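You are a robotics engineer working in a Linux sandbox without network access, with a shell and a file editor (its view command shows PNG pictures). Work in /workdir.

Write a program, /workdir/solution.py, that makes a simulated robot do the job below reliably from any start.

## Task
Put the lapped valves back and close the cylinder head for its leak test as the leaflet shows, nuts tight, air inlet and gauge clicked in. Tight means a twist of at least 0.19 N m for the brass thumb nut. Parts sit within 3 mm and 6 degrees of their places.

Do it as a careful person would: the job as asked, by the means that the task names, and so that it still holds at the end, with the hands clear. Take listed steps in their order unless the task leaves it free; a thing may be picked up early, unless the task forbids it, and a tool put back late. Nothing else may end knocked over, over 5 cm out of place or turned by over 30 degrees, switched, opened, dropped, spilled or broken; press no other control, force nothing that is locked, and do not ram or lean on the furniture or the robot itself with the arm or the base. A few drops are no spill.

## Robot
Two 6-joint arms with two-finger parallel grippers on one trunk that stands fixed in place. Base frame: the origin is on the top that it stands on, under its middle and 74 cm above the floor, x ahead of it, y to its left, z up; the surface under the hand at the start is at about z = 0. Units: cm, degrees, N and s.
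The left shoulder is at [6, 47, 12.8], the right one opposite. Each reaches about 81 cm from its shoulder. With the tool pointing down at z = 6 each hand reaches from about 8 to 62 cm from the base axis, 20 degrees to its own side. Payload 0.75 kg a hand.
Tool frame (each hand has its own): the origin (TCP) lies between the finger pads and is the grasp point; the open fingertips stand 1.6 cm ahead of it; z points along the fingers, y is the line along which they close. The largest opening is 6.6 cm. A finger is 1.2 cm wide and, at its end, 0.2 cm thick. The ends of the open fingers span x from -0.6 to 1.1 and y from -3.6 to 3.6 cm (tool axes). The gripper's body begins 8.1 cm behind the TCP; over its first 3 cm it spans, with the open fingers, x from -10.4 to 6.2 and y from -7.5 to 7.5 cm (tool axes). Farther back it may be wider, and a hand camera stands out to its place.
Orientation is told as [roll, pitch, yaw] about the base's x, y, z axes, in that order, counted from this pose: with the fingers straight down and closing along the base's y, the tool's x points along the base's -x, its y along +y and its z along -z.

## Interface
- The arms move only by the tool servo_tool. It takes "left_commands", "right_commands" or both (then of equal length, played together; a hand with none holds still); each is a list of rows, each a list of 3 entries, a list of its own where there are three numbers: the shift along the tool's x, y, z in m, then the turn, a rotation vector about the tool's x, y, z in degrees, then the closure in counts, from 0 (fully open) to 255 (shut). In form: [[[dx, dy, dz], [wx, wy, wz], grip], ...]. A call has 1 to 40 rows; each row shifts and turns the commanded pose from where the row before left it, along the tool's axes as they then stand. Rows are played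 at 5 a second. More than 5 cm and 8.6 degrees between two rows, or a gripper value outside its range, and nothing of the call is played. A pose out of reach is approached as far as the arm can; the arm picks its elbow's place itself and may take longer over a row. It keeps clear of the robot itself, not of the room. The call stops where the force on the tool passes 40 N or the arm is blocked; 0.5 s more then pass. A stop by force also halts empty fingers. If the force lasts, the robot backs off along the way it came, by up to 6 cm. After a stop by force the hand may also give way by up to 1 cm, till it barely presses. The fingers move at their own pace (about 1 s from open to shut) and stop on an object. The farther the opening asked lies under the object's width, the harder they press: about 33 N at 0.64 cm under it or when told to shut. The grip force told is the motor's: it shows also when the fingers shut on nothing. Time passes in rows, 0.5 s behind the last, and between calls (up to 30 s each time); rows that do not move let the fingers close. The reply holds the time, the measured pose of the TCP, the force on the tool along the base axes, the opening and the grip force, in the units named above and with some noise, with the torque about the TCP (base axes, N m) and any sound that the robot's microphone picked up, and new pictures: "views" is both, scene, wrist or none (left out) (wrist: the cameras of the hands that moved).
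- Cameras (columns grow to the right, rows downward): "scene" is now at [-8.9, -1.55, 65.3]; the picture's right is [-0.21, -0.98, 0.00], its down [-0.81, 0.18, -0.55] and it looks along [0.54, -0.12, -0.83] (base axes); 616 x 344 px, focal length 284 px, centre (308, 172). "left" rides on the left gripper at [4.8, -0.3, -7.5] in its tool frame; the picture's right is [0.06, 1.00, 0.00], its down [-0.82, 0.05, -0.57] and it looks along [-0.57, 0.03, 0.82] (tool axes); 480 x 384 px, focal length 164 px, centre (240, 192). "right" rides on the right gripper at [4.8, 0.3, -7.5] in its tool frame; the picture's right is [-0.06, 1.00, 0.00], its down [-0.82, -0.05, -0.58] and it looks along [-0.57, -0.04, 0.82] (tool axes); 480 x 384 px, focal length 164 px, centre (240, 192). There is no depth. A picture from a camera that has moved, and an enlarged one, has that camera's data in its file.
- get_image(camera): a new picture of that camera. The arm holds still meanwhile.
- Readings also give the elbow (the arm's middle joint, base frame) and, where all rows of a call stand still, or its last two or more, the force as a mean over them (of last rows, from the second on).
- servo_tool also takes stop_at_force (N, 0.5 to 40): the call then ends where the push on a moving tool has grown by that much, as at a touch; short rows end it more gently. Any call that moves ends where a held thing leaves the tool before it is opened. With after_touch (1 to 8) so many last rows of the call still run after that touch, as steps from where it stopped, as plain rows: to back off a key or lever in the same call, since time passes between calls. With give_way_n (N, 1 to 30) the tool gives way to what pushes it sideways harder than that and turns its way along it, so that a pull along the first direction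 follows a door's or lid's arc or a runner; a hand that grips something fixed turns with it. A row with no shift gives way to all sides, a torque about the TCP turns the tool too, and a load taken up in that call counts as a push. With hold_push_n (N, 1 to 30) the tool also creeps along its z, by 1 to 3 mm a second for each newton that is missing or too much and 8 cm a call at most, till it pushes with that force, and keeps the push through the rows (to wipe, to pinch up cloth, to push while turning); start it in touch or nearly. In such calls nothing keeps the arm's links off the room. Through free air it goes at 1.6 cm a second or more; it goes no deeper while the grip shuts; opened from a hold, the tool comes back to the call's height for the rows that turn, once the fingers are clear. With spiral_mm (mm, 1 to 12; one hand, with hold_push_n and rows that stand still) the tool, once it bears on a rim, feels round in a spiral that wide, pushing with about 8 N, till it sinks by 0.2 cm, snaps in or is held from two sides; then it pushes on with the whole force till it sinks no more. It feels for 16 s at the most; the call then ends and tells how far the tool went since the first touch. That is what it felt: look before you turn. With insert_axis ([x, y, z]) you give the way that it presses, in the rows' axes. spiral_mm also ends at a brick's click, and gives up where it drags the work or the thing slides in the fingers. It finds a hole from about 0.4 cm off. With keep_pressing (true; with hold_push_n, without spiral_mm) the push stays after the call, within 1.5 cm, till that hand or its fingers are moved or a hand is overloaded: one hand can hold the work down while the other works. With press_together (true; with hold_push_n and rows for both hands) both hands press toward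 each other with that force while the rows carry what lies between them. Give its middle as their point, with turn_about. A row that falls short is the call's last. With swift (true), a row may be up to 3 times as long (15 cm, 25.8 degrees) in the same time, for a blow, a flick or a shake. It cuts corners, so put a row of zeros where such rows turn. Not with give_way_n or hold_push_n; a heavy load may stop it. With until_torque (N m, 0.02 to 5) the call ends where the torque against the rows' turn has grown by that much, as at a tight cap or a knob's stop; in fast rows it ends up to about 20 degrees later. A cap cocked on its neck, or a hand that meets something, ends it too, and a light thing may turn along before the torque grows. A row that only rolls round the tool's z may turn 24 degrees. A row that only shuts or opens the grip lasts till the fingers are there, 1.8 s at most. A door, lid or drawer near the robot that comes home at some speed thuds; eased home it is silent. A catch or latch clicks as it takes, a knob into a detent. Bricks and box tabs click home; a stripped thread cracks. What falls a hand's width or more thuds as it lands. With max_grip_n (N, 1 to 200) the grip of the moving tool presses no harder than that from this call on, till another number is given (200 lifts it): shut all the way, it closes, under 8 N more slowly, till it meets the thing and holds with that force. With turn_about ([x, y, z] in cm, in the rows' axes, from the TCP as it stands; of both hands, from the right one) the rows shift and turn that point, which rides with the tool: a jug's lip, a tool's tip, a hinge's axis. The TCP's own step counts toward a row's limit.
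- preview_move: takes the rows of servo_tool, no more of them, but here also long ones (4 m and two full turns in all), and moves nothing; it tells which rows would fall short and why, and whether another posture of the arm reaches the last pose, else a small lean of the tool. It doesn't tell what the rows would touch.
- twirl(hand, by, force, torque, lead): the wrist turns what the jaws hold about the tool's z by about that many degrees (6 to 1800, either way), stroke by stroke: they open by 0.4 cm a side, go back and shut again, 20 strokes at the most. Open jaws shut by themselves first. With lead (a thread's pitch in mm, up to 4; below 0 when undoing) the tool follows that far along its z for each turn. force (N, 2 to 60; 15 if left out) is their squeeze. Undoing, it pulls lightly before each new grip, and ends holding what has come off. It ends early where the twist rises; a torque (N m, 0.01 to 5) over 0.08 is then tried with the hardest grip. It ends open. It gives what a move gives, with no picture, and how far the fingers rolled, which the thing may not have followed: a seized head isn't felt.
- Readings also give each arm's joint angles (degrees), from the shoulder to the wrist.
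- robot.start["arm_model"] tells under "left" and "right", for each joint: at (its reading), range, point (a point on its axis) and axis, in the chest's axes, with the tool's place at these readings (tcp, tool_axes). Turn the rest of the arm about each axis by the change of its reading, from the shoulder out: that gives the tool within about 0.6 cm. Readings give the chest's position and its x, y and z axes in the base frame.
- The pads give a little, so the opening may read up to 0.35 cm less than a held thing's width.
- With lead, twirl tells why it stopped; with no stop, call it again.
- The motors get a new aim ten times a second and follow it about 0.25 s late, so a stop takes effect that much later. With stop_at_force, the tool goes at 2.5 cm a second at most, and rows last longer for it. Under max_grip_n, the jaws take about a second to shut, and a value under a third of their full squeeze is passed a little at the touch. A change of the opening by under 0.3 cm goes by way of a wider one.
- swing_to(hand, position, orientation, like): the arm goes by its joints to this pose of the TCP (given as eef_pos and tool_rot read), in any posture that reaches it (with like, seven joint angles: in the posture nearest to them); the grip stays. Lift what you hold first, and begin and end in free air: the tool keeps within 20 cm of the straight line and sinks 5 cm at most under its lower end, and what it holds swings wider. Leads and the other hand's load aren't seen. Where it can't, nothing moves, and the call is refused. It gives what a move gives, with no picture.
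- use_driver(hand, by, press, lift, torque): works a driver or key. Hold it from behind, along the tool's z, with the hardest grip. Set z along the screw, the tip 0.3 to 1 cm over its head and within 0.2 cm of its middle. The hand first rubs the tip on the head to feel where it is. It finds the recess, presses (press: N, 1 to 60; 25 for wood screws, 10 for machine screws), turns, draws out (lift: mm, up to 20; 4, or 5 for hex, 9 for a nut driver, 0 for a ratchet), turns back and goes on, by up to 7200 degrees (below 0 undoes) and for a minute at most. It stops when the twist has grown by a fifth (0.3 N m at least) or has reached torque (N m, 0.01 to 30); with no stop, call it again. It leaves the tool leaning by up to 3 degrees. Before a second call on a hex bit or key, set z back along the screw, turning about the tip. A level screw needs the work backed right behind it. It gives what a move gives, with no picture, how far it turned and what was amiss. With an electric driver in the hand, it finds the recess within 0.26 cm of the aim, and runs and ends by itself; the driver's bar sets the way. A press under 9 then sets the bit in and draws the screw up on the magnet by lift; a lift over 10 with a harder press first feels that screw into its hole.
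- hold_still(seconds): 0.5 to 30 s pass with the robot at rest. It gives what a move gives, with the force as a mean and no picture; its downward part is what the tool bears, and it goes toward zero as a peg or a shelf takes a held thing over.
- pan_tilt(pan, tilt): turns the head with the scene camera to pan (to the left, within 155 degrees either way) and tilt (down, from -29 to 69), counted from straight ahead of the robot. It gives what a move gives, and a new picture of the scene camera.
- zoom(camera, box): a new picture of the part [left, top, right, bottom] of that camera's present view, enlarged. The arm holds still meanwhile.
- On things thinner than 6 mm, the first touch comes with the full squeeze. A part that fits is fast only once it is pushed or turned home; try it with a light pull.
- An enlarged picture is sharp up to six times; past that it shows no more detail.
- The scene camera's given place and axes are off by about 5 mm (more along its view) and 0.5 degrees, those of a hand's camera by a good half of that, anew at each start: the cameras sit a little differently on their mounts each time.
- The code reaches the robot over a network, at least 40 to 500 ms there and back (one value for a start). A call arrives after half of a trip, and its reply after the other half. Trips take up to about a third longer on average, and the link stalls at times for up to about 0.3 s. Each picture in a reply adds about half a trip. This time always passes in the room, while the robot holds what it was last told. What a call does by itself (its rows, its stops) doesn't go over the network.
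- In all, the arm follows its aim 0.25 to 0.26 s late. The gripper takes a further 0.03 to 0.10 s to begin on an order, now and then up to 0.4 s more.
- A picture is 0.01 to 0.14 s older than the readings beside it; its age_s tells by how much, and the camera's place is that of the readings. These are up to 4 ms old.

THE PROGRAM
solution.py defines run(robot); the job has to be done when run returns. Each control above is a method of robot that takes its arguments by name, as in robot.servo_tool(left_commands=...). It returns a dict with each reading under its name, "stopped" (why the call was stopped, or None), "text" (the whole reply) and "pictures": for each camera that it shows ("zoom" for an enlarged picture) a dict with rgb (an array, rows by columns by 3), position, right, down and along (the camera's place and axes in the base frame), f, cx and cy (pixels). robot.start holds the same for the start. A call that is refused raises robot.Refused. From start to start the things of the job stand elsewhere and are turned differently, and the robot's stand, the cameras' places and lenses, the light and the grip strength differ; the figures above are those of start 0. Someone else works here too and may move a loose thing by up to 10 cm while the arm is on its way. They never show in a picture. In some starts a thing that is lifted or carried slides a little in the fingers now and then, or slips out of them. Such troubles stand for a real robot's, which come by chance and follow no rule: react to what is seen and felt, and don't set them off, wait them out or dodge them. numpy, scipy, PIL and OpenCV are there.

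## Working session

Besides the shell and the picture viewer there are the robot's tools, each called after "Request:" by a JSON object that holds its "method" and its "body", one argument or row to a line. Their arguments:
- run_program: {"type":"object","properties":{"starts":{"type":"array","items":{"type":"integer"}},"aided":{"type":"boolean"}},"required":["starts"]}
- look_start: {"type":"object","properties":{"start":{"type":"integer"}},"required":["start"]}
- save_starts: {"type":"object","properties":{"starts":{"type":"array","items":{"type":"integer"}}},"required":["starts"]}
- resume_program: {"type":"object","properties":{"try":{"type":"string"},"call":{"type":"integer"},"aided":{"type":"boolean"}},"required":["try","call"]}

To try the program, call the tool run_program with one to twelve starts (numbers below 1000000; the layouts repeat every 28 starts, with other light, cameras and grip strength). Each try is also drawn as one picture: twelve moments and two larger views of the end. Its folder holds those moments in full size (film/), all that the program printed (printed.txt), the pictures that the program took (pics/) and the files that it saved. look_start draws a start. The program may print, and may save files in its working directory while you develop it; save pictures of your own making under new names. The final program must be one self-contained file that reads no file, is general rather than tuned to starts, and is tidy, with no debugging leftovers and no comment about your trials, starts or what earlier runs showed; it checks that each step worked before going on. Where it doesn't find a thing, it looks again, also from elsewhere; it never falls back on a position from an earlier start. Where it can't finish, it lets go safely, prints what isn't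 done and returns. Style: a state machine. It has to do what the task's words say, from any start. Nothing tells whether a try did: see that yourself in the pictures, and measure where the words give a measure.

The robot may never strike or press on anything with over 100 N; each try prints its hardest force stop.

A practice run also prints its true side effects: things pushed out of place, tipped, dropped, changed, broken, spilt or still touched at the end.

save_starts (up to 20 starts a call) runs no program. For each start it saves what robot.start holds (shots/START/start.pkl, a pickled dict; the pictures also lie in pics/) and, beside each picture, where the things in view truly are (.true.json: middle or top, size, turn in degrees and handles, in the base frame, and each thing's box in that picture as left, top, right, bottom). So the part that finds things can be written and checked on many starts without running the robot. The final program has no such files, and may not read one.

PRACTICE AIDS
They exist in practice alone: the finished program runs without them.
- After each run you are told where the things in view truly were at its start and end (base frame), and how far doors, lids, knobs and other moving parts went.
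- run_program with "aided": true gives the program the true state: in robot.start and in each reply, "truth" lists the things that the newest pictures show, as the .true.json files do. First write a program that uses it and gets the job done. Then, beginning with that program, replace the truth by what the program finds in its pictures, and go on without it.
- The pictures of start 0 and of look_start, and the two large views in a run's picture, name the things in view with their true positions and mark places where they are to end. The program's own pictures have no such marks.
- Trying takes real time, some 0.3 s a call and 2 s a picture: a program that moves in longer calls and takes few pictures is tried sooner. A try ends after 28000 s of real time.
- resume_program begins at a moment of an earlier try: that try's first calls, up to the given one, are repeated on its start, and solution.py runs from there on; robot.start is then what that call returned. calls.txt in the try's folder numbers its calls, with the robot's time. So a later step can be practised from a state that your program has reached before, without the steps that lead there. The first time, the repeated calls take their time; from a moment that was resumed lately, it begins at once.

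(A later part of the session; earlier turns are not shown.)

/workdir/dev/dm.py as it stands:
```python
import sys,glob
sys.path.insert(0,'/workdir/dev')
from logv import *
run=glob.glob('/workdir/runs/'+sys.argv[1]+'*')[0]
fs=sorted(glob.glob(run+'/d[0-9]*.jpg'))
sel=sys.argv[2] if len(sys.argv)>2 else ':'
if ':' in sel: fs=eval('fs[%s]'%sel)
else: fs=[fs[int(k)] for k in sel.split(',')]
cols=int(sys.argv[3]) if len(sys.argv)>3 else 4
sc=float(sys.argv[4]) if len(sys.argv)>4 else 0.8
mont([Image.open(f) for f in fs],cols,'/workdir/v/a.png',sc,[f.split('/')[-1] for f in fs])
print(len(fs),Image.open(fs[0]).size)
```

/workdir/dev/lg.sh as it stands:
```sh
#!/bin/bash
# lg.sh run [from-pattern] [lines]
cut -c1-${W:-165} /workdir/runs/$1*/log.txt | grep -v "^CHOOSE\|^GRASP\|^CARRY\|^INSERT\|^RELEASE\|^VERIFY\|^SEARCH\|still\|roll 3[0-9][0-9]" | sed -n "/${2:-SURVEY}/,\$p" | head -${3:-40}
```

```bash
cd /workdir; cat src/30_edges.py src/65_survey.py
```

```text
# --------------------------------------------------------------------------------------------
# Pictures, and the fitting of a shape's edges to them
# --------------------------------------------------------------------------------------------


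class View:
    """A picture with its camera's pose in the frame in which things are to be measured."""

    BINS = 8

    def __init__(self, picture, camera=None, hidden=None):
        self.rgb = picture["rgb"]
        self.f = picture["f"]
        self.centre = np.array([picture["cx"], picture["cy"]]) - 0.5
        self.size = np.array(self.rgb.shape[1::-1])
        self.camera = camera_pose(picture) if camera is None else camera
        self.lab = cv2.cvtColor(self.rgb.astype(np.float32) / 255, cv2.COLOR_RGB2Lab)
        smooth = cv2.GaussianBlur(self.lab, (0, 0), 1.0)
        self.dx = cv2.Scharr(smooth, -1, 1, 0, scale=1 / 32)
        self.dy = cv2.Scharr(smooth, -1, 0, 1, scale=1 / 32)
        self.hidden = np.zeros(self.rgb.shape[:2], np.uint8) if hidden is None else hidden
        self.energy = np.sqrt((self.dx ** 2 + self.dy ** 2).sum(-1))
        self.grain = max(float(np.percentile(np.r_[self.energy[self.hidden == 0][::7], 1.0], 30)), 0.1)
        self.hidden[[0, 1, -2, -1]] = self.hidden[:, [0, 1, -2, -1]] = 1
        self.responses, self.tints = {}, {}

    @property
    def eye(self):
        return self.camera[:3, 3]

    def project(self, points):
        local = (np.asarray(points, float) - self.eye) @ self.camera[:3, :3]
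        return self.f * local[..., :2] / np.maximum(local[..., 2:], 0.1) + self.centre

    def rays(self, pixels):
        local = (np.asarray(pixels, float) - self.centre) / self.f
        return unit(np.concatenate([local, np.ones_like(local[..., :1])], -1) @ self.camera[:3, :3].T)

    def on_plane(self, pixels, z):
        rays = self.rays(pixels)
        return self.eye + rays * (z - self.eye[2]) / np.minimum(rays[..., 2:], -0.05)

    def scale_at(self, point):
        """Pixels per cm."""
        return self.f / max((point - self.eye) @ self.camera[:3, 2], 1.0)

    def cover(self, mask, points, margin):
        """Mark in a mask what lies behind the convex body with these corners."""
        hull = cv2.convexHull(np.round(self.project(points)).clip(-20000, 20000).astype(np.int32))
        cv2.fillConvexPoly(mask, hull, 1)
        cv2.polylines(mask, [hull], True, 1, 2 * int(margin) + 1)

    def hide(self, points, margin=3):
        self.cover(self.hidden, points, margin)

    def lookup(self, image, pixels):
        at = np.clip(np.rint(pixels), 0, self.size - 1).astype(int)
        return image[at[..., 1], at[..., 0]]

    def shows(self, pixels):
        return self.lookup(self.hidden, pixels) == 0

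    def response(self, slack):
        """For each direction and pixel, how well an edge within slack pixels has that normal."""
        slack = int(round(slack))
        if slack not in self.responses:
            xx, yy, xy = (self.dx ** 2).sum(-1), (self.dy ** 2).sum(-1), (self.dx * self.dy).sum(-1)
            strength = (xx + yy) / (xx + yy + (4 * self.grain) ** 2) * (self.hidden == 0)
            normal = 0.5 * np.arctan2(2 * xy, xx - yy)
            disc = cv2.getStructuringElement(cv2.MORPH_ELLIPSE, (2 * slack + 1, 2 * slack + 1))
            layers = [cv2.dilate((strength * np.cos(normal - np.pi * k / self.BINS) ** 16).astype(np.float32), disc)
                      for k in range(self.BINS)]
            layers = [layer - cv2.blur(layer, (8 * slack + 17,) * 2) for layer in layers]
            self.responses[slack] = np.stack(layers, -1) * (self.hidden == 0)[..., None]
        return self.responses[slack]

    def find_edges(self, pixels, normals, signs, reach):
        """Offset of the likeliest edge along each normal, and its weight from 0 to 1."""
        steps = np.arange(-np.ceil(reach) - 1, np.ceil(reach) + 1.1, dtype=np.float32)
        at = (pixels[:, None] + steps[None, :, None] * normals[:, None]).astype(np.float32)
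        dx, dy = (cv2.remap(d, at[..., 0], at[..., 1], cv2.INTER_LINEAR) for d in (self.dx, self.dy))
        across = dx * normals[:, None, :1] + dy * normals[:, None, 1:]
        power = (across ** 2).sum(-1)
        height = np.sqrt(power)
        quality = (power / ((dx ** 2 + dy ** 2).sum(-1) + 1e-9)) ** 4 * power / (power + (4 * self.grain) ** 2)
        quality *= (across[..., 0] * signs[:, None] >= 0) * self.shows(at)
        peak = (height[:, 1:-1] >= height[:, :-2]) & (height[:, 1:-1] > height[:, 2:])
        merit = (quality * height ** 0.3 * np.exp(-(steps / reach) ** 2))[:, 1:-1] * peak
        row, best = np.arange(len(pixels)), merit.argmax(1) + 1
        before, top, after = height[row, best - 1], height[row, best], height[row, best + 1]
        fraction = np.clip(0.5 * (after - before) / np.maximum(2 * top - before - after, 1e-6), -0.5, 0.5)
        return steps[best] + fraction, quality[row, best] * (merit.max(1) > 0)


def camera_pose(picture):
    axes = np.array([picture["right"], picture["down"], picture["along"]]).T
    return pose(picture["position"], Rotation.from_matrix(axes).as_matrix())


def outline(shape, placed, view):
    """The edges of a placed shape that the view can show: points, pixels, normals and signs."""
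    points, tangents, signs = shape.edges(apply(inverse(placed), view.eye))
    world = apply(placed, points)
    pixels = view.project(world)
    along = view.project(apply(placed, points + 0.01 * tangents)) - pixels
    keep = view.shows(pixels) & (np.linalg.norm(along, axis=1) > 1e-3 * view.scale_at(placed[:3, 3]))
    normals = unit(along[keep]) @ [[0.0, 1.0], [-1.0, 0.0]]
    return points[keep], pixels[keep], normals, signs[keep]


def edge_terms(shape, placed, view, reach):
    """Offsets of the picture's edges, their weights, and how a nudge of the shape moves them."""
    points, pixels, normals, signs = outline(shape, placed, view)
    if len(points) == 0:
        return np.zeros(0), np.zeros(0), np.zeros((0, 6))
    offsets, weights = view.find_edges(pixels, normals, signs, reach)
    to_camera = inverse(view.camera) @ placed
    local = apply(to_camera, points)
    depth = np.maximum(local[:, 2:], 0.1)
    slope = np.hstack([normals, -(normals * local[:, :2]).sum(1, keepdims=True) / depth]) * view.f / depth
    slope = slope @ to_camera[:3, :3]
    return offsets, weights, np.hstack([slope, np.radians(np.cross(points, slope))])


def leeway(shift, twist, frame=None):
    """Stiffness that holds a pose within these spreads along and about the axes of a frame on it."""
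    frame = pose() if frame is None else frame
    into = frame[:3, :3].T
    lever = into @ np.radians(np.cross(np.eye(3), frame[:3, 3])).T
    scaled = np.block([[into, lever], [np.zeros((3, 3)), into]])
    scaled /= np.r_[np.broadcast_to(shift, 3), np.broadcast_to(twist, 3)][:, None]
    return scaled.T @ scaled


def fit(shape, guess, views, stiffness, reaches=(8, 6, 4, 3, 2.5, 2, 2), expected=None):
    """Move the shape till its edges lie on those of the pictures.

    The stiffness ties it to the expected pose (by default the guess). Returns the pose and the
    share of edges that were found on it.
    """
    expected = guess if expected is None else expected
    placed, share = guess, 0.0
    for reach in reaches:
        terms = [edge_terms(shape, placed, view, reach) for view in views]
        offsets, weights, slopes = (np.concatenate(part) for part in zip(*terms))
        if len(offsets) < 12:
            return placed, 0.0
        pull, step = stiffness @ difference(placed, expected), np.zeros(6)
        independent = min(1.0, 25 * len(views) / len(offsets))
        for width in (0.6 * reach, 0.4 * reach, 0.3 * reach):
            misfit = offsets - slopes @ step
            trust = independent * weights / (1 + (misfit / width) ** 2) ** 2 / (0.3 + 0.5 * width ** 2)
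            step = np.linalg.solve(slopes.T @ (trust[:, None] * slopes) + stiffness, slopes.T @ (trust * offsets) + pull)
        placed = nudged(placed, step)
        share = float(np.mean(weights * np.exp(-((offsets - slopes @ step) / 1.5) ** 2)))
    return placed, share


def sweep(shape, placed, view, radius, slack, count=1):
    """Slide the shape's outline over the picture; the best matches as (score, pose)."""
    _, pixels, normals, _ = outline(shape, placed, view)
    if len(pixels) < 12:
        return []
    pixels, normals = pixels[::len(pixels) // 160 + 1], normals[::len(normals) // 160 + 1]
    bins = np.rint(np.arctan2(normals[:, 1], normals[:, 0]) * View.BINS / np.pi).astype(int) % View.BINS
    radius, stride = int(radius), max(int(slack), 1)
    response = np.pad(view.response(slack), ((radius, radius), (radius, radius), (0, 0)))
    span = 2 * radius + 1
    scores = sum(response[y:y + span:stride, x:x + span:stride, k]
                 for (x, y), k in zip(np.rint(pixels).astype(int), bins)) / len(pixels)
    middle, found = pixels.mean(0), []
    for _ in range(count):
        y, x = np.unravel_index(scores.argmax(), scores.shape)
        swing = turn_between(view.rays(middle), view.rays(middle + np.array([x, y]) * stride - radius))
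        found.append((float(scores[y, x]), pose(view.eye, swing) @ shifted(placed, -view.eye)))
        scores[max(y - 2, 0):y + 3, max(x - 2, 0):x + 3] = -1
    return found
# --------------------------------------------------------------------------------------------
# Overviews: enlarged pictures joined into one that looks straight down
# --------------------------------------------------------------------------------------------

MARGIN, DENSITY = 90, 14
STRAIGHT_DOWN = np.array([-EY, -EX, -EZ]).T


def lens_matrix(f, centre):
    return np.array([[f, 0, centre[0]], [0, f, centre[1]], [0, 0, 1]])


def tiles(lens, camera, area, height, density):
    """Boxes of a camera's picture that cover an area (x0, x1, y0, y1) with density pixels a cm."""
    size = np.array(lens["rgb"].shape[1::-1], float)
    x, y = np.meshgrid(np.linspace(*area[:2], 40), np.linspace(*area[2:], 40))
    local = apply(inverse(camera), np.c_[x.ravel(), y.ravel(), np.full(x.size, height)])
    local = local[local[:, 2] > 1]
    pixels = lens["f"] * local[:, :2] / local[:, 2:] + [lens["cx"], lens["cy"]]
    inside = ((pixels > 0) & (pixels < size)).all(1)
    pixels, depths, boxes = pixels[inside], local[inside, 2], []
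    top, bottom = (pixels[:, 1].min(), pixels[:, 1].max()) if len(pixels) else (0, 0)
    while top < bottom - 2:
        depth = depths[np.abs(pixels[:, 1] - top) < size[1] / 4].mean()
        span = size / np.clip(density * depth / lens["f"], 1, 6)
        top = min(top, size[1] - span[1])
        columns = pixels[np.abs(pixels[:, 1] - top - span[1] / 2) < span[1] / 2 + 2, 0]
        count = max(int(np.ceil(np.ptp(columns) / (0.98 * span[0]) - 0.15)), 1)
        middles = (columns.min() + columns.max()) / 2 + (np.arange(count) - (count - 1) / 2) * 0.98 * span[0]
        for left in np.clip(middles - span[0] / 2, 0, size[0] - span[0]):
            boxes.append([left, top, min(left + span[0], size[0]), min(top + span[1], size[1])])
        top += 0.97 * span[1] if top + span[1] < size[1] else size[1]
    return boxes


def mosaic(views, area, height, density=DENSITY):
    """One view, straight down from where these were taken, of an area at this height."""
    eye, size = views[0].eye, (int(density * (area[3] - area[2])), int(density * (area[1] - area[0])))
    whole = {"f": density * (eye[2] - height), "cx": density * (area[3] - eye[1]), "cy": density * (area[1] - eye[0])}
    to_rays = STRAIGHT_DOWN @ np.linalg.inv(lens_matrix(whole["f"], (whole["cx"] - 0.5, whole["cy"] - 0.5)))
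    total, weight = np.zeros((size[1], size[0], 3), np.float32), np.zeros((size[1], size[0]), np.float32)
    for view in views:
        warp = lens_matrix(view.f, view.centre) @ view.camera[:3, :3].T @ to_rays
        rgb, share = (cv2.warpPerspective(image, warp, size, flags=cv2.INTER_LINEAR | cv2.WARP_INVERSE_MAP)
                      for image in (view.rgb, 1 - view.hidden.astype(np.float32)))
        share = (share > 0.99).astype(np.float32)
        total += rgb * share[..., None]
        weight += share
    whole["rgb"] = np.rint(total / np.maximum(weight, 1)[..., None]).astype(np.uint8)
    return View(whole, pose(eye, STRAIGHT_DOWN), cv2.dilate((weight == 0).astype(np.uint8), np.ones((7, 7))))


def halved(layers):
    """Maps at half the size, each in one piece, with a margin of nothing all round."""
    small = np.moveaxis(layers[::2, ::2], -1, 0)
    return np.ascontiguousarray(np.pad(small, ((0, 0), (MARGIN, MARGIN), (MARGIN, MARGIN))))


def matches(view, edges, tint, kind, posture, headings):
    """Slide a thing in one posture over a mosaic, patch by patch; the best places as (score, pose)."""
    middle = apply(posture, kind.middle)
    drop = view.eye[2] - middle[2]
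    rise = apply(posture, kind.shape.edges(apply(inverse(posture), middle + [-20, 0, 40]))[0])[:, 2].std()
    span = int(np.clip(0.11 * view.f / max(rise, 0.1), 24, 240))
    size, found = np.array(edges.shape[:0:-1]) - 2 * MARGIN, []
    counts = np.ceil(size / span).astype(int)
    half = np.ceil(size / counts / 2).astype(int)
    for cell in itertools.product(*map(range, counts)):
        centre = (2 * np.array(cell) + 1) * half
        (x0, y0), (x1, y1) = centre - half + MARGIN, centre + half + MARGIN
        if (tint[y0:y1, x0:x1] > 0.5).sum() < 4:
            continue
        spot = view.on_plane(2 * centre, middle[2])
        best, which = np.zeros(2 * half[::-1], np.float32), np.zeros(2 * half[::-1], int)
        poses = [flat(*spot[:2], 0, angle) @ shifted(posture, -middle * [1, 1, 0]) for angle in headings]
        for k, placed in enumerate(poses):
            points, tangents, _ = kind.shape.edges(apply(inverse(placed), view.eye))
            keep = np.linspace(0, len(points) - 1, min(len(points), 64)).astype(int)
            pixels = view.project(apply(placed, points[keep]))
            along = view.project(apply(placed, points[keep] + 0.01 * tangents[keep])) - pixels
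            bins = np.rint(np.arctan2(along[:, 0], -along[:, 1]) * View.BINS / np.pi).astype(int) % View.BINS
            score = slid([edges[b] for b in bins], pixels, half)
            score *= 0.2 + slid(itertools.repeat(tint), view.project(apply(placed, kind.inside)), half)
            which[score > best] = k
            np.maximum(best, score, out=best)
        peaks = (best == cv2.dilate(best, np.ones((9, 9)))) & (best > 0.12)
        for y, x in zip(*np.nonzero(peaks)):
            shift = STRAIGHT_DOWN[:, :2] @ ([x, y] - half) * 2 * drop / view.f
            found.append((float(best[y, x]), shifted(poses[which[y, x]], shift)))
    return found


def slid(maps, pixels, half):
    """The mean of the maps at these pixels, for every shift up to half."""
    total = np.zeros(2 * half[::-1], np.float32)
    for layer, (x, y) in zip(maps, np.rint(pixels / 2).astype(int) + MARGIN - half):
        piece = layer[max(y, 0):y + 2 * half[1], max(x, 0):x + 2 * half[0]]
        if piece.shape == total.shape:
            total += piece
    return total / len(pixels)
```

```bash
cd /workdir; cat src/40_models.py src/45_gripper.py; dev/lg.sh 030_start94 "plan dowel" 70
```

```text
# --------------------------------------------------------------------------------------------
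# The cylinder head. Its frame: the origin on the deck in the middle of the chamber, y toward
# the chain tunnel.
# --------------------------------------------------------------------------------------------

DECK_HEIGHT = 10.2
DOWEL_STUDS = [(-2.7, -2.9), (3.3, 3.3)]
PLAIN_STUDS = [(-2.7, 3.5), (3.3, -2.6)]
STUDS = DOWEL_STUDS + PLAIN_STUDS
STUD_TOP = 2.6
STUD = Lathe([(0.386, 0), (0.386, STUD_TOP - 0.09), (0.297, STUD_TOP)], [(0.297, STUD_TOP)], pitch=0.25)
DECK = Lines(
    [ring([0, 0, 0], 2.738, 1, 0.25), ring([3.992, 7.799, 0], 0.309, 1)]
    + [ring([x, y, 0], 0.698) for x, y in DOWEL_STUDS] + [ring([x, y, 0], 0.466) for x, y in PLAIN_STUDS]
    + [stroke([*a, 0], [*b, 0], 1, 0.25, 0.45) for a, b in [
        ((-4.685, 5.119), (4.277, 5.119)), ((4.277, 5.119), (4.277, 6.681)),
        ((4.277, 6.681), (-4.685, 6.681)), ((-4.685, 6.681), (-4.685, 5.119))]]
    + [stroke([*a, 0], [*b, 0], 0, 0.3) for a, b in [
        ((5.246, 7.335), (4.641, -2.249)), ((-3.947, -2.836), (-4.293, 3.13)), ((-4.792, 7.452), (1.565, 7.787)),
        ((-5.612, 4.89), (-5.612, 6.553)), ((0, -3.518), (-2.054, -4.213)), ((1.076, -3.466), (2.543, -3.945))]])
BARE_DECK = [(4.3, 0.5, 0), (-3.5, 0.5, 0), (0, 4.2, 0), (2, 4.3, 0), (-2, 7.2, 0), (-1, 7.2, 0), (1, 7.2, 0)]
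HEAD = Group([DECK] + [(STUD, pose([x, y, 0])) for x, y in STUDS])
UNDER_DECK = Group([box(-5.8, 5.4, -4.4, 8.3, -1.1, 0, holes=[(0, 0, 2.738)] + [(x, y, 0.6) for x, y in DOWEL_STUDS]),
                    box(-5.8, 5.4, -4.4, 8.3, -DECK_HEIGHT, -1.05)])
CASTING = Group([box(-5.8, 5.4, -4.4, 8.3, -DECK_HEIGHT, 0), box(-6.0, 6.0, -6.4, 9.3, -DECK_HEIGHT, -1.4),
                 box(-7.5, 7.5, -7.8, 10.8, -DECK_HEIGHT, -9.0), box(-8.4, 9.4, 1.4, 3.1, -3.1, -1.9),
                 box(0, 8.8, -2.9, -2.0, -2.9, -2.0), box(-8.4, 0, -2.9, -1.9, -5.9, -5.0)])

# --------------------------------------------------------------------------------------------
# The parts. The origin of each is in the middle of its foot, with z up as it sits when fitted;
# seal and plate have the head's x and y.
# --------------------------------------------------------------------------------------------


def valve_shape(r):
    profile = [(0.245, 0), (0.245, 5.5), (0.31, 5.9), (0.44, 6.2), (r - 0.2, 6.44), (r, 6.65), (r, 6.8)]
    return Lathe(profile, [(0.22, 0), (0.245, 5.0), (r - 0.2, 6.44), (r, 6.65), (r, 6.8)], 0.12)


LARGE_VALVE, SMALL_VALVE = valve_shape(1.245), valve_shape(1.045)
DOWEL = Lathe([(0.567, 0), (0.567, 2)], [(0.567, 0), (0.567, 2), (0.427, 2, 1), (0.427, 0, -1)], 0.1)
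NUT = Lathe([(0.85, 0), (0.85, 1.7), (1.2, 1.7), (1.2, 3.1), (1.11, 3.2)], [(0.85, 0), (1.2, 1.7), (1.11, 3.2)])
INLET = Lathe([(0.445, 0), (0.445, 1.2), (0.695, 1.2), (0.695, 3.1), (0.37, 3.1), (0.37, 4.3)],
              [(0.445, 0), (0.695, 1.2), (0.695, 3.1), (0.37, 3.1), (0.37, 4.3)], 0.1)
GAUGE = Lathe([(0.445, 0), (0.445, 1.2), (0.675, 1.2), (0.675, 3.18), (2.085, 3.18), (2.085, 4.85), (1.877, 5)],
              [(0.445, 0), (0.675, 1.2), (2.085, 3.18), (2.085, 4.85), (1.877, 5, -1)])
COVER_OUTLINE = [(-4.1, -4.2), (4.6, -4.2), (4.6, 4.7), (1.2, 6.6), (-0.8, 6.6), (-4.1, 4.7)]
PORTS = [(0.2, -1.7), (0.2, 1.7)]
SEAL = Slab(COVER_OUTLINE, 0, 0.3, [(x, y, 0.645) for x, y in DOWEL_STUDS] + [(x, y, 0.455) for x, y in PLAIN_STUDS]
            + [(0, 0, 2.67)], trim=0.6)
PLATE = Group([Slab(COVER_OUTLINE, 0, 1.2, [(x, y, 0.66) for x, y in DOWEL_STUDS]
                    + [(x, y, 0.48) for x, y in PLAIN_STUDS], trim=0.6),
               box(-0.88, 1.29, -2.79, 2.79, 1.2, 2.8, holes=[(x, y, 0.58) for x, y in PORTS], trim=0.3)])

PEG = Lathe([(0.34, 0), (0.34, 0.65)], [(0.3, 0.65)], 0.3)
NUT_BOARD = Group([box(-6.8, 2.8, -7.1, 7.1, 0, 0.8, pitch=0.5),
                   box(2.8, 6.8, -7.1, 7.1, 0, 1.7, holes=[(4.8, 1.6, 0.5), (4.8, -4.4, 0.5)], pitch=0.5)]
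                  + [(PEG, pose([x, y, 0.8])) for x, y in [(-4.6, -5.1), (-4.6, 0), (-4.6, 5.1), (0.4, 5.1)]])
VALVE_BLOCK = Group([box(-4.35, 0.75, -6, 6, 0, 0.8, pitch=0.5),
                     box(0.75, 4.35, -6, 6, 0, 3.2, holes=[(2.55, 3, 0.3), (2.55, -3, 0.3)], pitch=0.5)]
                    + [(PEG, pose([-2.25, y, 0.8])) for y in (-3, 3)])
ROLLER_BOARD = Group([box(-11.9, 11.9, -6.6, 6.6, 0, 0.6, pitch=0.5)]
                     + [box(x - 1, x + 1, y - 0.75, y + 0.75, 0.6, 2.6, pitch=1.5) for x in (-9, 0, 9) for y in (-4.4, 0, 4.4)])
BULB = Lathe([(0.9, 0), (0.9, 4.0), (0.4, 4.7)], [(0.4, 4.7)], 0.6)
RIVET = Lathe([(0.8, 0), (0.8, 3.0)], [(0.8, 3.0)], 0.6)
BULB_BOARD = Group([box(-7.85, 3.85, -4.85, 4.85, 0, 0.5, pitch=0.4), box(3.85, 7.85, -4.85, 4.85, 0, 1.65, pitch=0.4)],
                   [(shape, pose([x, y, z])) for shape, x, z in [(BULB, -5.4, 0.5), (BULB, 0.1, 0.5), (RIVET, 5.8, 0)]
                    for y in (-2.5, 2.5)])

# The robot's own feet: as they look, and as far out as its controller keeps the hands from them
SHOULDER_BODY = Lathe([(9.6, 0), (9.6, 0.9), (7.2, 0.9), (7.2, 9), (5.5, 17)], [(7.2, 0)])
ARM_BASE = Lathe([(11.3, 0), (11.3, 7.5), (5.7, 7.5), (5.7, 12.4)], [(11.3, 0)])
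MAST_FOOT = Lathe([(5.5, 0), (5.5, 1.5), (3.5, 1.5), (3.5, 8)], [(5.5, 0)])
MAST = Group([MAST_FOOT, Lathe([(3.8, 0), (3.8, 60)], [(3.8, 0)]), box(-20, 0, -5, 5, 0, 75)])
# --------------------------------------------------------------------------------------------
# The gripper, in the tool frame
# --------------------------------------------------------------------------------------------

PAD_MIDDLE, FINGER_END = 0.3, 1.6
FINGER_SECTIONS = [(1.6, -0.15, 0.87, 0.25), (-3.6, -1.4, 2.35, 2.35), (-5.3, -2.0, 3.7, 2.8), (-8.0, -2.0, 2.6, 2.9)]
HAND_BLOCKS = [((-2.7, 2.7), (-7.7, 7.7), (-11.5, -8.0)), ((2.7, 6.2), (-1.3, 1.3), (-10.0, -7.2)),
               ((-10.4, -2.7), (-2.3, 2.3), (-14.5, -9.0)), ((-3.5, 3.5), (-3.5, 3.5), (-23.0, -11.5))]
FINGER_SHADOWS = [[(-0.15, 0, 1.6), (0.87, 0, 1.6), (0.87, 0.2, 1.6), (2.2, 0, -3.6), (2.2, 2.35, -3.6), (-1.4, 0, -3.6)],
                  [(3.25, 0.6, -5.3), (3.25, 4.5, -5.3), (2.2, 0, -3.6), (-1.4, 0, -3.6), (-2, 0, -8), (-2, 6, -8)]]


def finger_corners(gap, side):
    """The four corners of each section of one finger."""
    return np.array([[[x, side * (gap / 2 + y), z] for x, y in ((x0, 0), (x1, 0), (x1, thick), (x0, thick))]
                     for z, x0, x1, thick in FINGER_SECTIONS])


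def finger_skin():
    """Points on the skin of one shut finger, set closer toward its end."""
    corners, points = finger_corners(0, 1), []
    for z in np.r_[np.arange(1.6, -1.7, -0.4), np.arange(-2.3, -8, -0.8)]:
        loop = np.array([np.interp(-z, -corners[:, 0, 2], column) for column in corners.reshape(-1, 12).T])
        loop = loop.reshape(4, 3)
        points += [loop + t * (np.roll(loop, 1, 0) - loop) for t in (0, 1 / 3, 2 / 3)]
    return np.vstack(points)


def block_points(spans, pitch=1.6):
    axes = [np.linspace(low, high, int((high - low) / pitch) + 2) for low, high in spans]
    points = np.stack(np.meshgrid(*axes), -1).reshape(-1, 3)
    return points[(np.isclose(points, points.min(0)) | np.isclose(points, points.max(0))).any(1)]


FINGER_SKIN = finger_skin()
HAND_POINTS = np.vstack([block_points(spans) for spans in HAND_BLOCKS])


def finger_points(gap):
    finger = FINGER_SKIN + EY * gap / 2
    return np.vstack([finger, finger * [1, -1, 1]])


def finger_marks(gap):
    """The edges of the pads that a hand's own camera sees."""
    lines = [((-0.12, 1.58), (0.84, 1.58)), ((-0.12, 1.58), (-0.65, -1.4)), ((0.84, 1.58), (1.2, 0.1)),
             ((0.43, -0.56), (0.25, -1.6)), ((0.43, -0.56), (0.71, -1.6))]
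    return Lines([stroke([a[0], side * gap / 2, a[1]], [b[0], side * gap / 2, b[1]], pitch=0.08, trim=0.08)
                  for a, b in lines for side in (1, -1)])
   plan dowel [45.96 -8.07 1.00] -> dowel 1 right lean 15 z1.6 depth 0.45 cost 1.1
APPROACH t=133 c=74 real=183
   look dowel d [0.21 0.13 0.06] z 1.06 tilt 0 merit 0.47 d14
   look2 True [0.02 0.00 -0.02] 0.50  true[0.31 -0.16 -0.04] d15
   at [0.13 0.05 0.07] [10.60 13.10 -0.30]
   line off [0.30 -0.16 -0.69 0.63 -0.18 0.32] lag [-0.01 -1.38 -0.25 0.05 0.03 -0.00] [0.16 0.56 0.37 0.19 0.24 0.11]
   held [0.09 -0.01 0.00] [0.30 0.69 0.08] 0.49 gap 1.08  true[0.29 -0.14 -0.05] d16
   held [-0.01 0.01 0.00] [-0.01 0.15 -0.00] 0.36 gap 1.08  true[0.38 -0.03 -0.03] d17
   site [0.02 0.01 0.01 -0.02 -0.06 -0.04] 0.83 n86 d18
   trim [0.04 -0.02 3.70] tilt 0.2 F [2.20 4.40 3.70] 
   sunk [0.10 -0.11 2.80] tilt 1.2 F [-0.60 -1.50 2.10] 
   down 1.2 [0.04 -0.08 0.99] tilt 0.3 F [1.70 2.30 4.30] 
   fitted [-0.00 -0.02 0.05 0.31 -0.45 -0.00] 0.72  true[0.37 -0.05 -0.05] d19
Fitted: dowel 1
   seen plate [44.44 -30.80 1.40] t0 0.49 | dowel [40.54 -21.83 1.00] t0 0.65 | gauge [34.40 -12.20 1.57] t59 0.55 | thumb nut [46.51 -13.68 1.60] t0 0.55 leaf 52.5 
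   plan dowel [40.54 -21.83 1.00] -> dowel 2 right lean 15 z1.6 depth 0.45 cost 0.9
APPROACH t=166 c=94 real=212
   look dowel d [0.06 0.04 0.03] z 1.03 tilt 0 merit 0.45 d21
   look2 True [0.01 0.00 0.06] 0.67  true[0.28 -0.11 -0.09] d22
   at [0.05 -0.04 0.22] [0.40 0.20 5.30]
   line off [-0.00 -0.02 -0.43 -0.03 -0.72 0.02] lag [-0.01 -0.97 -0.72 0.08 0.21 0.00] [0.14 0.56 0.41 0.18 0.25 0.12]
   held [-0.07 -0.01 -0.02] [0.36 0.60 0.09] 0.51 gap 1.10  true[0.22 -0.11 -0.08] d23
   held [-0.10 0.02 -0.20] [-0.31 -23.07 -0.15] 0.54 gap 1.10  true[0.14 -0.38 -0.19] d24
   site [-0.00 -0.01 0.00 -0.09 -0.07 -0.05] 0.77 n410 d25
   line off [-0.27 0.01 -0.09 0.34 3.25 0.13] lag [-0.01 -1.05 -0.81 0.08 0.23 0.00] [0.14 0.60 0.41 0.17 0.25 0.12]
   line off [-0.25 0.03 -0.09 0.55 3.25 -0.03] lag [-0.01 -0.82 -0.94 0.08 0.24 0.00] [0.14 0.62 0.43 0.17 0.26 0.12]
   line off [-0.25 0.10 -0.99 0.35 1.21 -0.50] lag [-0.01 -0.65 -1.04 0.08 0.25 0.00] [0.14 0.63 0.44 0.17 0.26 0.12]
   trim [0.00 0.02 2.69] tilt 3.4 F [3.30 4.30 2.00] 
   sunk [-0.19 -0.03 3.39] tilt 3.5 F [6.60 8.80 -2.40] 
   sunk [-0.17 -0.02 3.51] tilt 3.6 F [2.30 3.60 -0.30] 
   line off [-0.14 -0.02 -1.11 0.03 1.92 0.17] lag [-0.01 -0.52 -1.14 0.08 0.27 0.00] [0.14 0.64 0.45 0.17 0.26 0.12]
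   held [-0.41 -0.01 -0.21] [-0.37 11.69 -0.21] 0.25 gap 1.08  true[-0.90 0.24 0.66] d26
   site [0.03 0.00 0.04 -0.13 -0.13 0.01] 0.78 n321 d27
   trim [0.04 0.01 3.32] tilt 0.8 F [8.60 8.20 0.00] 
   sunk [0.08 0.12 3.15] tilt 0.6 F [-0.30 -1.40 3.20] 
   sunk [0.05 0.14 2.80] tilt 0.9 F [1.10 0.00 5.30] 
   down 1.2 [-0.02 0.02 1.16] tilt 0.0 F [12.90 12.40 -0.40] 
   fitted [0.02 0.05 0.87 -0.41 0.16 0.00] 0.65  true[-1.45 0.47 -0.61] d28
PRESS t=210 c=134 real=254
   fitted [0.02 0.05 0.64 -0.08 0.14 0.00] 0.59  true[-1.45 0.48 -0.37] d29
PRESS t=210 c=135 real=255
   fitted [0.02 0.05 0.64 -0.08 0.15 0.00] 0.60  true[-1.45 0.48 -0.38] d30
Fitted: dowel 2
   plan seal [42.11 9.52 1.35] -> seal right lean 22 z0.1 depth 0.45 cost 3.7
APPROACH t=210 c=136 real=256
   look seal d [0.16 0.16 -0.02] z 1.33 tilt 0 merit 0.94 d31
   look2 True [0.00 0.01 0.00] 0.88  true[0.43 -0.09 0.07] d32
   at [0.06 0.10 0.10] [-11.40 -18.20 0.50]
   line off [0.52 0.01 -0.62 0.36 0.61 0.15] lag [-0.01 -0.30 -1.31 0.07 0.30 0.00] [0.13 0.67 0.38 0.17 0.22 0.13]
   held [0.13 -0.00 0.03] [-0.00 -0.24 0.01] 0.88 gap 1.43  true[0.43 -0.13 0.02] d33
   held [-0.00 -0.00 0.02] [0.14 0.00 -0.07] 0.85 gap 1.42  true[0.39 -0.05 -0.04] d34
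   site [-0.01 -0.01 0.01 -0.12 -0.02 -0.01] 0.59 n89 d35
   trim [-0.00 0.02 2.74] tilt 0.1 F [2.00 3.50 3.40] 
   sunk [0.01 -0.06 2.04] tilt 1.3 F [-1.10 -4.20 1.70] 
   down 1.2 [0.07 0.05 1.27] tilt 0.2 F [-1.30 0.20 7.70] 
   fitted [-0.02 0.08 0.88 0.13 -0.12 0.13] 0.53  true[0.34 -0.04 -0.07] d36
PRESS t=239 c=156 real=280
   fitted [-0.02 0.07 0.88 0.12 -0.13 0.14] 0.51  true[0.34 -0.04 -0.07] d37
PRESS t=239 c=157 real=281
   fitted [0.00 0.07 -0.00 -0.17 0.10 0.13] 0.44  true[0.31 -0.04 0.83] d38
Fitted: seal
   plan plate [44.44 -30.80 1.40] -> plate right lean 0 z2.2 depth 0.65 cost 0.0
APPROACH t=239 c=158 real=282
   look plate d [0.08 0.12 0.11] z 1.51 tilt 0 merit 0.86 d39
   look2 True [0.01 0.00 -0.00] 0.86  true[0.17 -0.12 -0.11] d40
   at [0.05 -0.08 -0.13] [1.50 -0.30 5.20]
   line off [-0.16 0.06 -0.73 -0.35 -0.44 -0.07] lag [-0.01 -0.59 -0.56 0.05 0.13 0.00] [0.13 0.67 0.38 0.17 0.21 0.13]
   held [-0.10 0.01 -0.01] [-0.03 -0.34 0.01] 0.84 gap 2.20  true[0.23 -0.17 -0.15] d41
   held [0.00 -0.01 -0.00] [-0.15 0.02 0.02] 0.74 gap 2.20  true[0.37 -0.08 0.12] d42
   site [0.02 -0.03 0.04 -0.05 -0.01 0.01] 0.37 n246 d43
```

```bash
cd /workdir; python3 dev/dm.py 030_start94 23,24,26,28,29,36 3 0.8
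```

```text
6 (480, 384)
```

View /workdir/v/a.png

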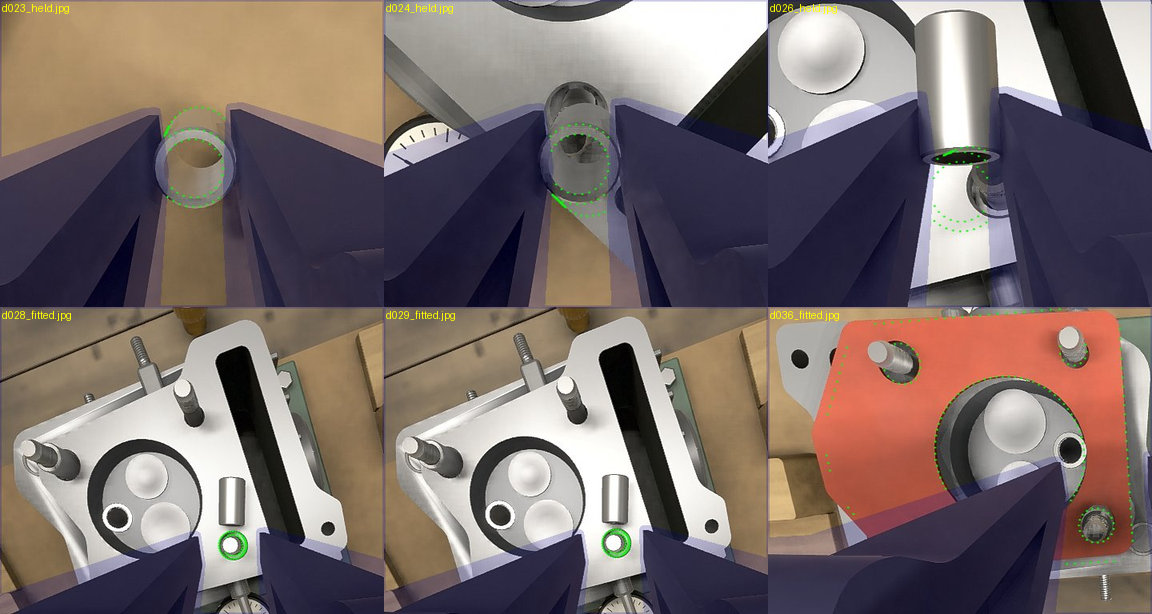

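```bash
cd /workdir; dev/lg.sh 030_start91 "plan dowel" 75 | grep -v "line off"
```

```text
   plan dowel [12.94 -11.50 1.00] -> dowel 1 right lean 15 z1.6 depth 0.45 cost 0.9
APPROACH t=268 c=106 real=319
   look dowel d [0.13 -0.08 -0.00] z 1.00 tilt 0 merit 0.49 d18
   look2 True [-0.00 0.00 -0.07] 0.54  true[0.34 0.07 0.08] d19
   at [-0.03 0.02 0.06] [-0.50 1.70 5.20]
   held [0.00 0.02 0.02] [0.03 1.09 0.01] 0.36 gap 1.11  true[0.30 0.08 0.09] d20
   held [-0.00 0.01 -0.00] [0.29 -0.05 0.07] 0.30 gap 1.11  true[0.39 -0.06 0.05] d21
   site [-0.00 -0.02 -0.01 0.04 -0.06 0.01] 0.80 n77 d22
   trim [0.04 0.01 3.65] tilt 0.2 F [5.60 8.60 0.60] 
   sunk [0.00 0.00 2.79] tilt 1.3 F [-0.90 0.10 3.80] 
   down 1.2 [-0.05 -0.04 1.14] tilt 0.3 F [6.40 11.90 0.70] 
   fitted [0.02 0.01 0.03 0.06 0.14 -0.00] 0.55  true[0.31 -0.04 -0.03] d23
Fitted: dowel 1
   plan dowel [11.77 14.20 1.00] -> dowel 2 right lean 15 z1.6 depth 0.45 cost 1.3
APPROACH t=299 c=130 real=353
   look dowel d [0.03 -0.02 -0.13] z 0.87 tilt 0 merit 0.95 d24
   look2 True [0.01 -0.01 -0.01] 0.82  true[0.40 0.02 0.14] d25
   at [0.16 -0.01 -0.14] [-1.30 -10.30 1.60]
   held [-0.10 0.01 -0.05] [0.54 -14.26 0.22] 0.69 gap 1.11  true[0.23 0.19 0.12] d26
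   held [-0.02 0.00 0.00] [0.02 -0.81 0.01] 0.48 gap 1.11  true[0.52 -0.29 0.00] d27
   site [-0.01 0.02 -0.02 0.02 -0.04 -0.02] 0.70 n250 d28
   trim [-0.04 0.07 3.42] tilt 0.3 F [3.10 8.70 2.50] 
   sunk [-0.02 0.07 3.39] tilt 0.3 F [-5.30 -8.90 3.10] 
   sunk [-0.01 0.06 3.39] tilt 0.3 F [-1.60 1.30 11.80] 
   held [-0.09 0.00 0.15] [0.53 -4.94 0.34] 0.54 gap 1.11  true[0.59 -0.34 0.12] d29
   site [-0.01 0.01 -0.02 0.01 -0.07 -0.02] 0.72 n259 d30
   trim [0.00 0.01 3.80] tilt 0.2 F [0.30 2.40 4.50] 
   sunk [0.02 -0.01 3.21] tilt 0.9 F [-4.20 -9.90 6.90] 
   sunk [0.04 -0.00 3.19] tilt 1.3 F [-4.50 -8.60 11.40] 
   held [0.00 -0.01 0.02] [0.05 0.36 0.04] 0.43 gap 1.11  true[0.49 -0.30 0.24] d31
   site [-0.01 -0.01 -0.02 -0.00 -0.06 0.02] 0.69 n247 d32
   trim [0.05 0.02 3.55] tilt 0.2 F [-4.70 -11.40 -1.20] 
   sunk [0.12 0.06 3.19] tilt 0.5 F [-3.30 -5.70 6.30] 
   sunk [0.15 0.07 3.18] tilt 0.7 F [-6.10 -10.10 8.90] 
   held [-0.01 -0.02 0.00] [0.09 -0.39 0.06] 0.46 gap 1.11  true[0.55 -0.36 0.22] d33
   site [0.01 0.01 -0.04 0.00 -0.07 -0.01] 0.70 n247 d34
   trim [-0.13 0.00 3.50] tilt 0.4 F [-1.50 -2.00 1.10] 
   sunk [-0.15 -0.01 3.22] tilt 0.8 F [-1.80 -3.90 5.30] 
   sunk [-0.16 -0.02 3.21] tilt 1.3 F [-6.10 -10.50 7.10] 
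   held [-0.00 -0.00 0.00] [0.40 -0.23 0.28] 0.48 gap 1.11  true[0.49 -0.39 0.28] d35
   site [0.03 0.02 -0.04 -0.00 -0.07 0.00] 0.73 n247 d36
   trim [-0.02 0.13 3.31] tilt 0.2 F [1.90 5.00 0.60] 
   sunk [0.00 0.13 3.24] tilt 0.3 F [-2.40 -5.30 1.90] 
   sunk [0.01 0.12 3.22] tilt 0.4 F [-6.70 -10.90 4.40] 
   held [-0.01 0.00 0.01] [0.19 -0.21 0.13] 0.47 gap 1.11  true[0.48 -0.38 0.22] d37
   site [0.00 0.02 -0.04 -0.02 -0.08 -0.00] 0.72 n246 d38
   trim [0.03 -0.12 3.56] tilt 0.3 F [3.30 6.40 3.70] 
   sunk [0.07 -0.16 3.17] tilt 0.7 F [-2.90 -7.50 4.60] 
   sunk [0.24 -0.37 2.71] tilt 1.5 F [-0.10 -3.00 4.30] 
   down 1.2 [0.57 -0.77 1.35] tilt 1.6 F [0.90 0.00 10.00] 
   fitted [-0.03 0.04 -0.01 -0.14 -0.06 0.00] 0.32  true[1.29 -1.39 0.75] d39
Fitted: dowel 2
   plan seal [40.49 7.45 1.35] -> seal right lean -15 z0.1 depth 0.45 cost 2.7
APPROACH t=406 c=222 real=450
   look seal d [0.04 -0.02 -0.03] z 1.32 tilt 0 merit 0.89 d40
   look2 True [-0.01 -0.00 0.01] 0.78  true[0.38 -0.03 0.07] d41
   at [0.30 0.09 0.37] [-10.10 -14.70 0.70]
   text: ["right joints allow a turn about the tool's z of: [210.0, -140.0]", 'stopped in row 2 (right hand): the held thing left the tool; the commanded pose is now
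grasp: stopped in row 2 (right hand): the held thing left the tool; the commanded pose is now the measured one
RECOVER t=419 c=231 real=457
   seen seal [40.49 7.58 1.35] t0 0.96 leaf 51.8 d42
   plan seal [40.49 7.58 1.35] -> seal right lean -15 z0.1 depth 0.45 cost 2.8
APPROACH t=427 c=236 real=465
   look seal d [0.01 -0.05 -0.04] z 1.31 tilt 0 merit 0.91 d43
   look2 True [0.00 -0.00 -0.01] 0.81  true[0.39 -0.03 0.11] d44
```

```bash
cd /workdir; python3 dev/dm.py 030_start91 24,25,26,27,29,39 3 0.8; dev/lg.sh 030_start91 "d44" 60 | grep -v "line off" | cut -c1-130
```

```text
6 (480, 384)
   look2 True [0.00 -0.00 -0.01] 0.81  true[0.39 -0.03 0.11] d44
   at [0.06 -0.03 -0.13] [-7.40 -10.40 0.40]
   held [0.03 0.05 -0.01] [-0.03 -0.33 -0.70] 0.73 gap 1.42  true[0.36 -0.06 -0.02] d45
   held [-0.00 -0.00 -0.01] [-0.14 0.27 -0.12] 0.75 gap 1.42  true[0.40 0.04 -0.01] d46
   site [0.02 -0.05 0.01 0.03 -0.10 -0.01] 0.55 n125 d47
   trim [0.02 -0.02 2.98] tilt 0.4 F [2.10 1.80 2.10] 
   sunk [0.00 -0.04 2.28] tilt 0.6 F [-0.30 0.30 3.40] 
   sunk [-0.01 0.00 1.94] tilt 1.0 F [-0.90 -1.10 6.10] 
   down 1.2 [0.01 -0.06 1.06] tilt 0.3 F [1.50 1.80 9.00] 
   fitted [0.01 -0.04 -0.16 -0.29 0.35 -0.13] 0.23  true[0.39 -0.01 1.41] d48
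Fitted: seal
   plan plate [43.27 -29.99 1.40] -> plate right lean 0 z2.2 depth 0.65 cost 0.1
APPROACH t=460 c=259 real=489
   look plate d [0.04 -0.03 -0.01] z 1.39 tilt 0 merit 0.87 d49
   look2 True [-0.00 -0.00 -0.01] 0.86  true[0.29 -0.18 0.02] d50
   at [-0.01 -0.05 0.02] [0.90 1.80 3.80]
   held [0.04 0.01 -0.04] [-0.01 -0.08 0.04] 0.86 gap 2.20  true[0.31 -0.18 -0.04] d51
   held [-0.01 -0.00 0.00] [-0.10 0.19 -0.04] 0.75 gap 2.20  true[0.35 -0.07 0.10] d52
   site [0.00 0.00 0.00 0.00 0.00 0.00] 0.17 n237 d53
   trim [-0.00 -0.05 2.68] tilt 0.2 F [5.40 8.30 -3.80] 
   sunk [0.07 0.08 2.09] tilt 0.6 F [-2.40 -3.00 5.10] 
   sunk [0.05 0.07 2.06] tilt 0.8 F [-7.40 -11.90 7.90] 
   held [-0.00 -0.00 -0.00] [0.02 0.15 0.01] 0.75 gap 2.20  true[0.37 -0.04 0.04] d54
   site [0.00 0.00 0.00 0.00 0.00 0.00] 0.16 n261 d55
   trim [-0.02 -0.01 2.59] tilt 0.2 F [-3.90 -6.70 -3.40] 
   sunk [0.02 0.05 2.03] tilt 0.9 F [-5.60 -8.80 0.50] 
   sunk [0.01 0.06 2.04] tilt 1.0 F [-8.30 -12.90 4.90] 
   held [0.00 0.00 -0.00] [0.07 -0.10 -0.04] 0.75 gap 2.20  true[0.35 -0.01 0.09] d56
   site [0.00 0.00 0.00 0.00 0.00 0.00] 0.16 n270 d57
   trim [0.06 -0.01 2.79] tilt 0.1 F [1.00 1.10 0.80] 
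   sunk [0.05 0.05 2.09] tilt 0.8 F [-3.80 -4.90 3.60] 
   sunk [0.05 0.05 2.08] tilt 0.8 F [-5.30 -6.90 10.00] 
   held [-0.00 0.00 0.00] [0.03 0.16 0.01] 0.75 gap 2.20  true[0.39 -0.05 0.12] d58
   site [0.00 0.00 0.00 0.00 0.00 0.00] 0.19 n277 d59
   trim [-0.09 -0.01 2.73] tilt 0.0 F [1.60 2.60 -0.10] 
   sunk [-0.10 -0.04 2.08] tilt 1.1 F [-3.60 -5.70 1.20] 
   sunk [-0.07 -0.05 1.89] tilt 1.3 F [-5.00 -6.30 3.30] 
   down -0.1 [-0.13 0.08 1.39] tilt 1.0 F [-3.40 -5.50 26.30] 
   down -0.3 [-0.12 0.08 1.39] tilt 1.3 F [-4.80 -6.40 28.60] 
   held [0.03 0.00 -0.07] [0.63 0.17 -0.07] 0.72 gap 2.20  true[0.41 -0.08 0.09] d60
   site [0.00 0.00 0.00 0.00 0.00 0.00] 0.18 n273 d61
   trim [0.02 0.13 2.88] tilt 0.2 F [-0.10 0.20 0.90] 
   sunk [-0.01 0.08 1.92] tilt 1.2 F [-5.80 -7.90 3.30] 
   down -0.1 [-0.06 0.05 1.52] tilt 1.4 F [-1.80 -1.70 17.20] 
   down -0.3 [-0.06 0.04 1.48] tilt 1.5 F [-10.10 -13.90 25.00] 
   held [0.01 0.01 -0.03] [0.29 -0.62 0.00] 0.75 gap 2.19  true[0.38 -0.02 0.09] d62
   site [0.00 0.00 0.00 0.00 0.00 0.00] 0.15 n274 d63
   trim [-0.01 -0.09 2.63] tilt 0.3 F [1.60 1.80 -2.20] 
   sunk [-0.01 -0.14 2.11] tilt 1.1 F [-4.90 -6.70 -1.70] 
   sunk [0.02 -0.14 1.99] tilt 1.3 F [-5.30 -7.10 2.50] 
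   held [0.00 -0.00 -0.00] [-0.00 -0.48 0.10] 0.75 gap 2.19  true[0.34 -0.05 0.07] d64
```

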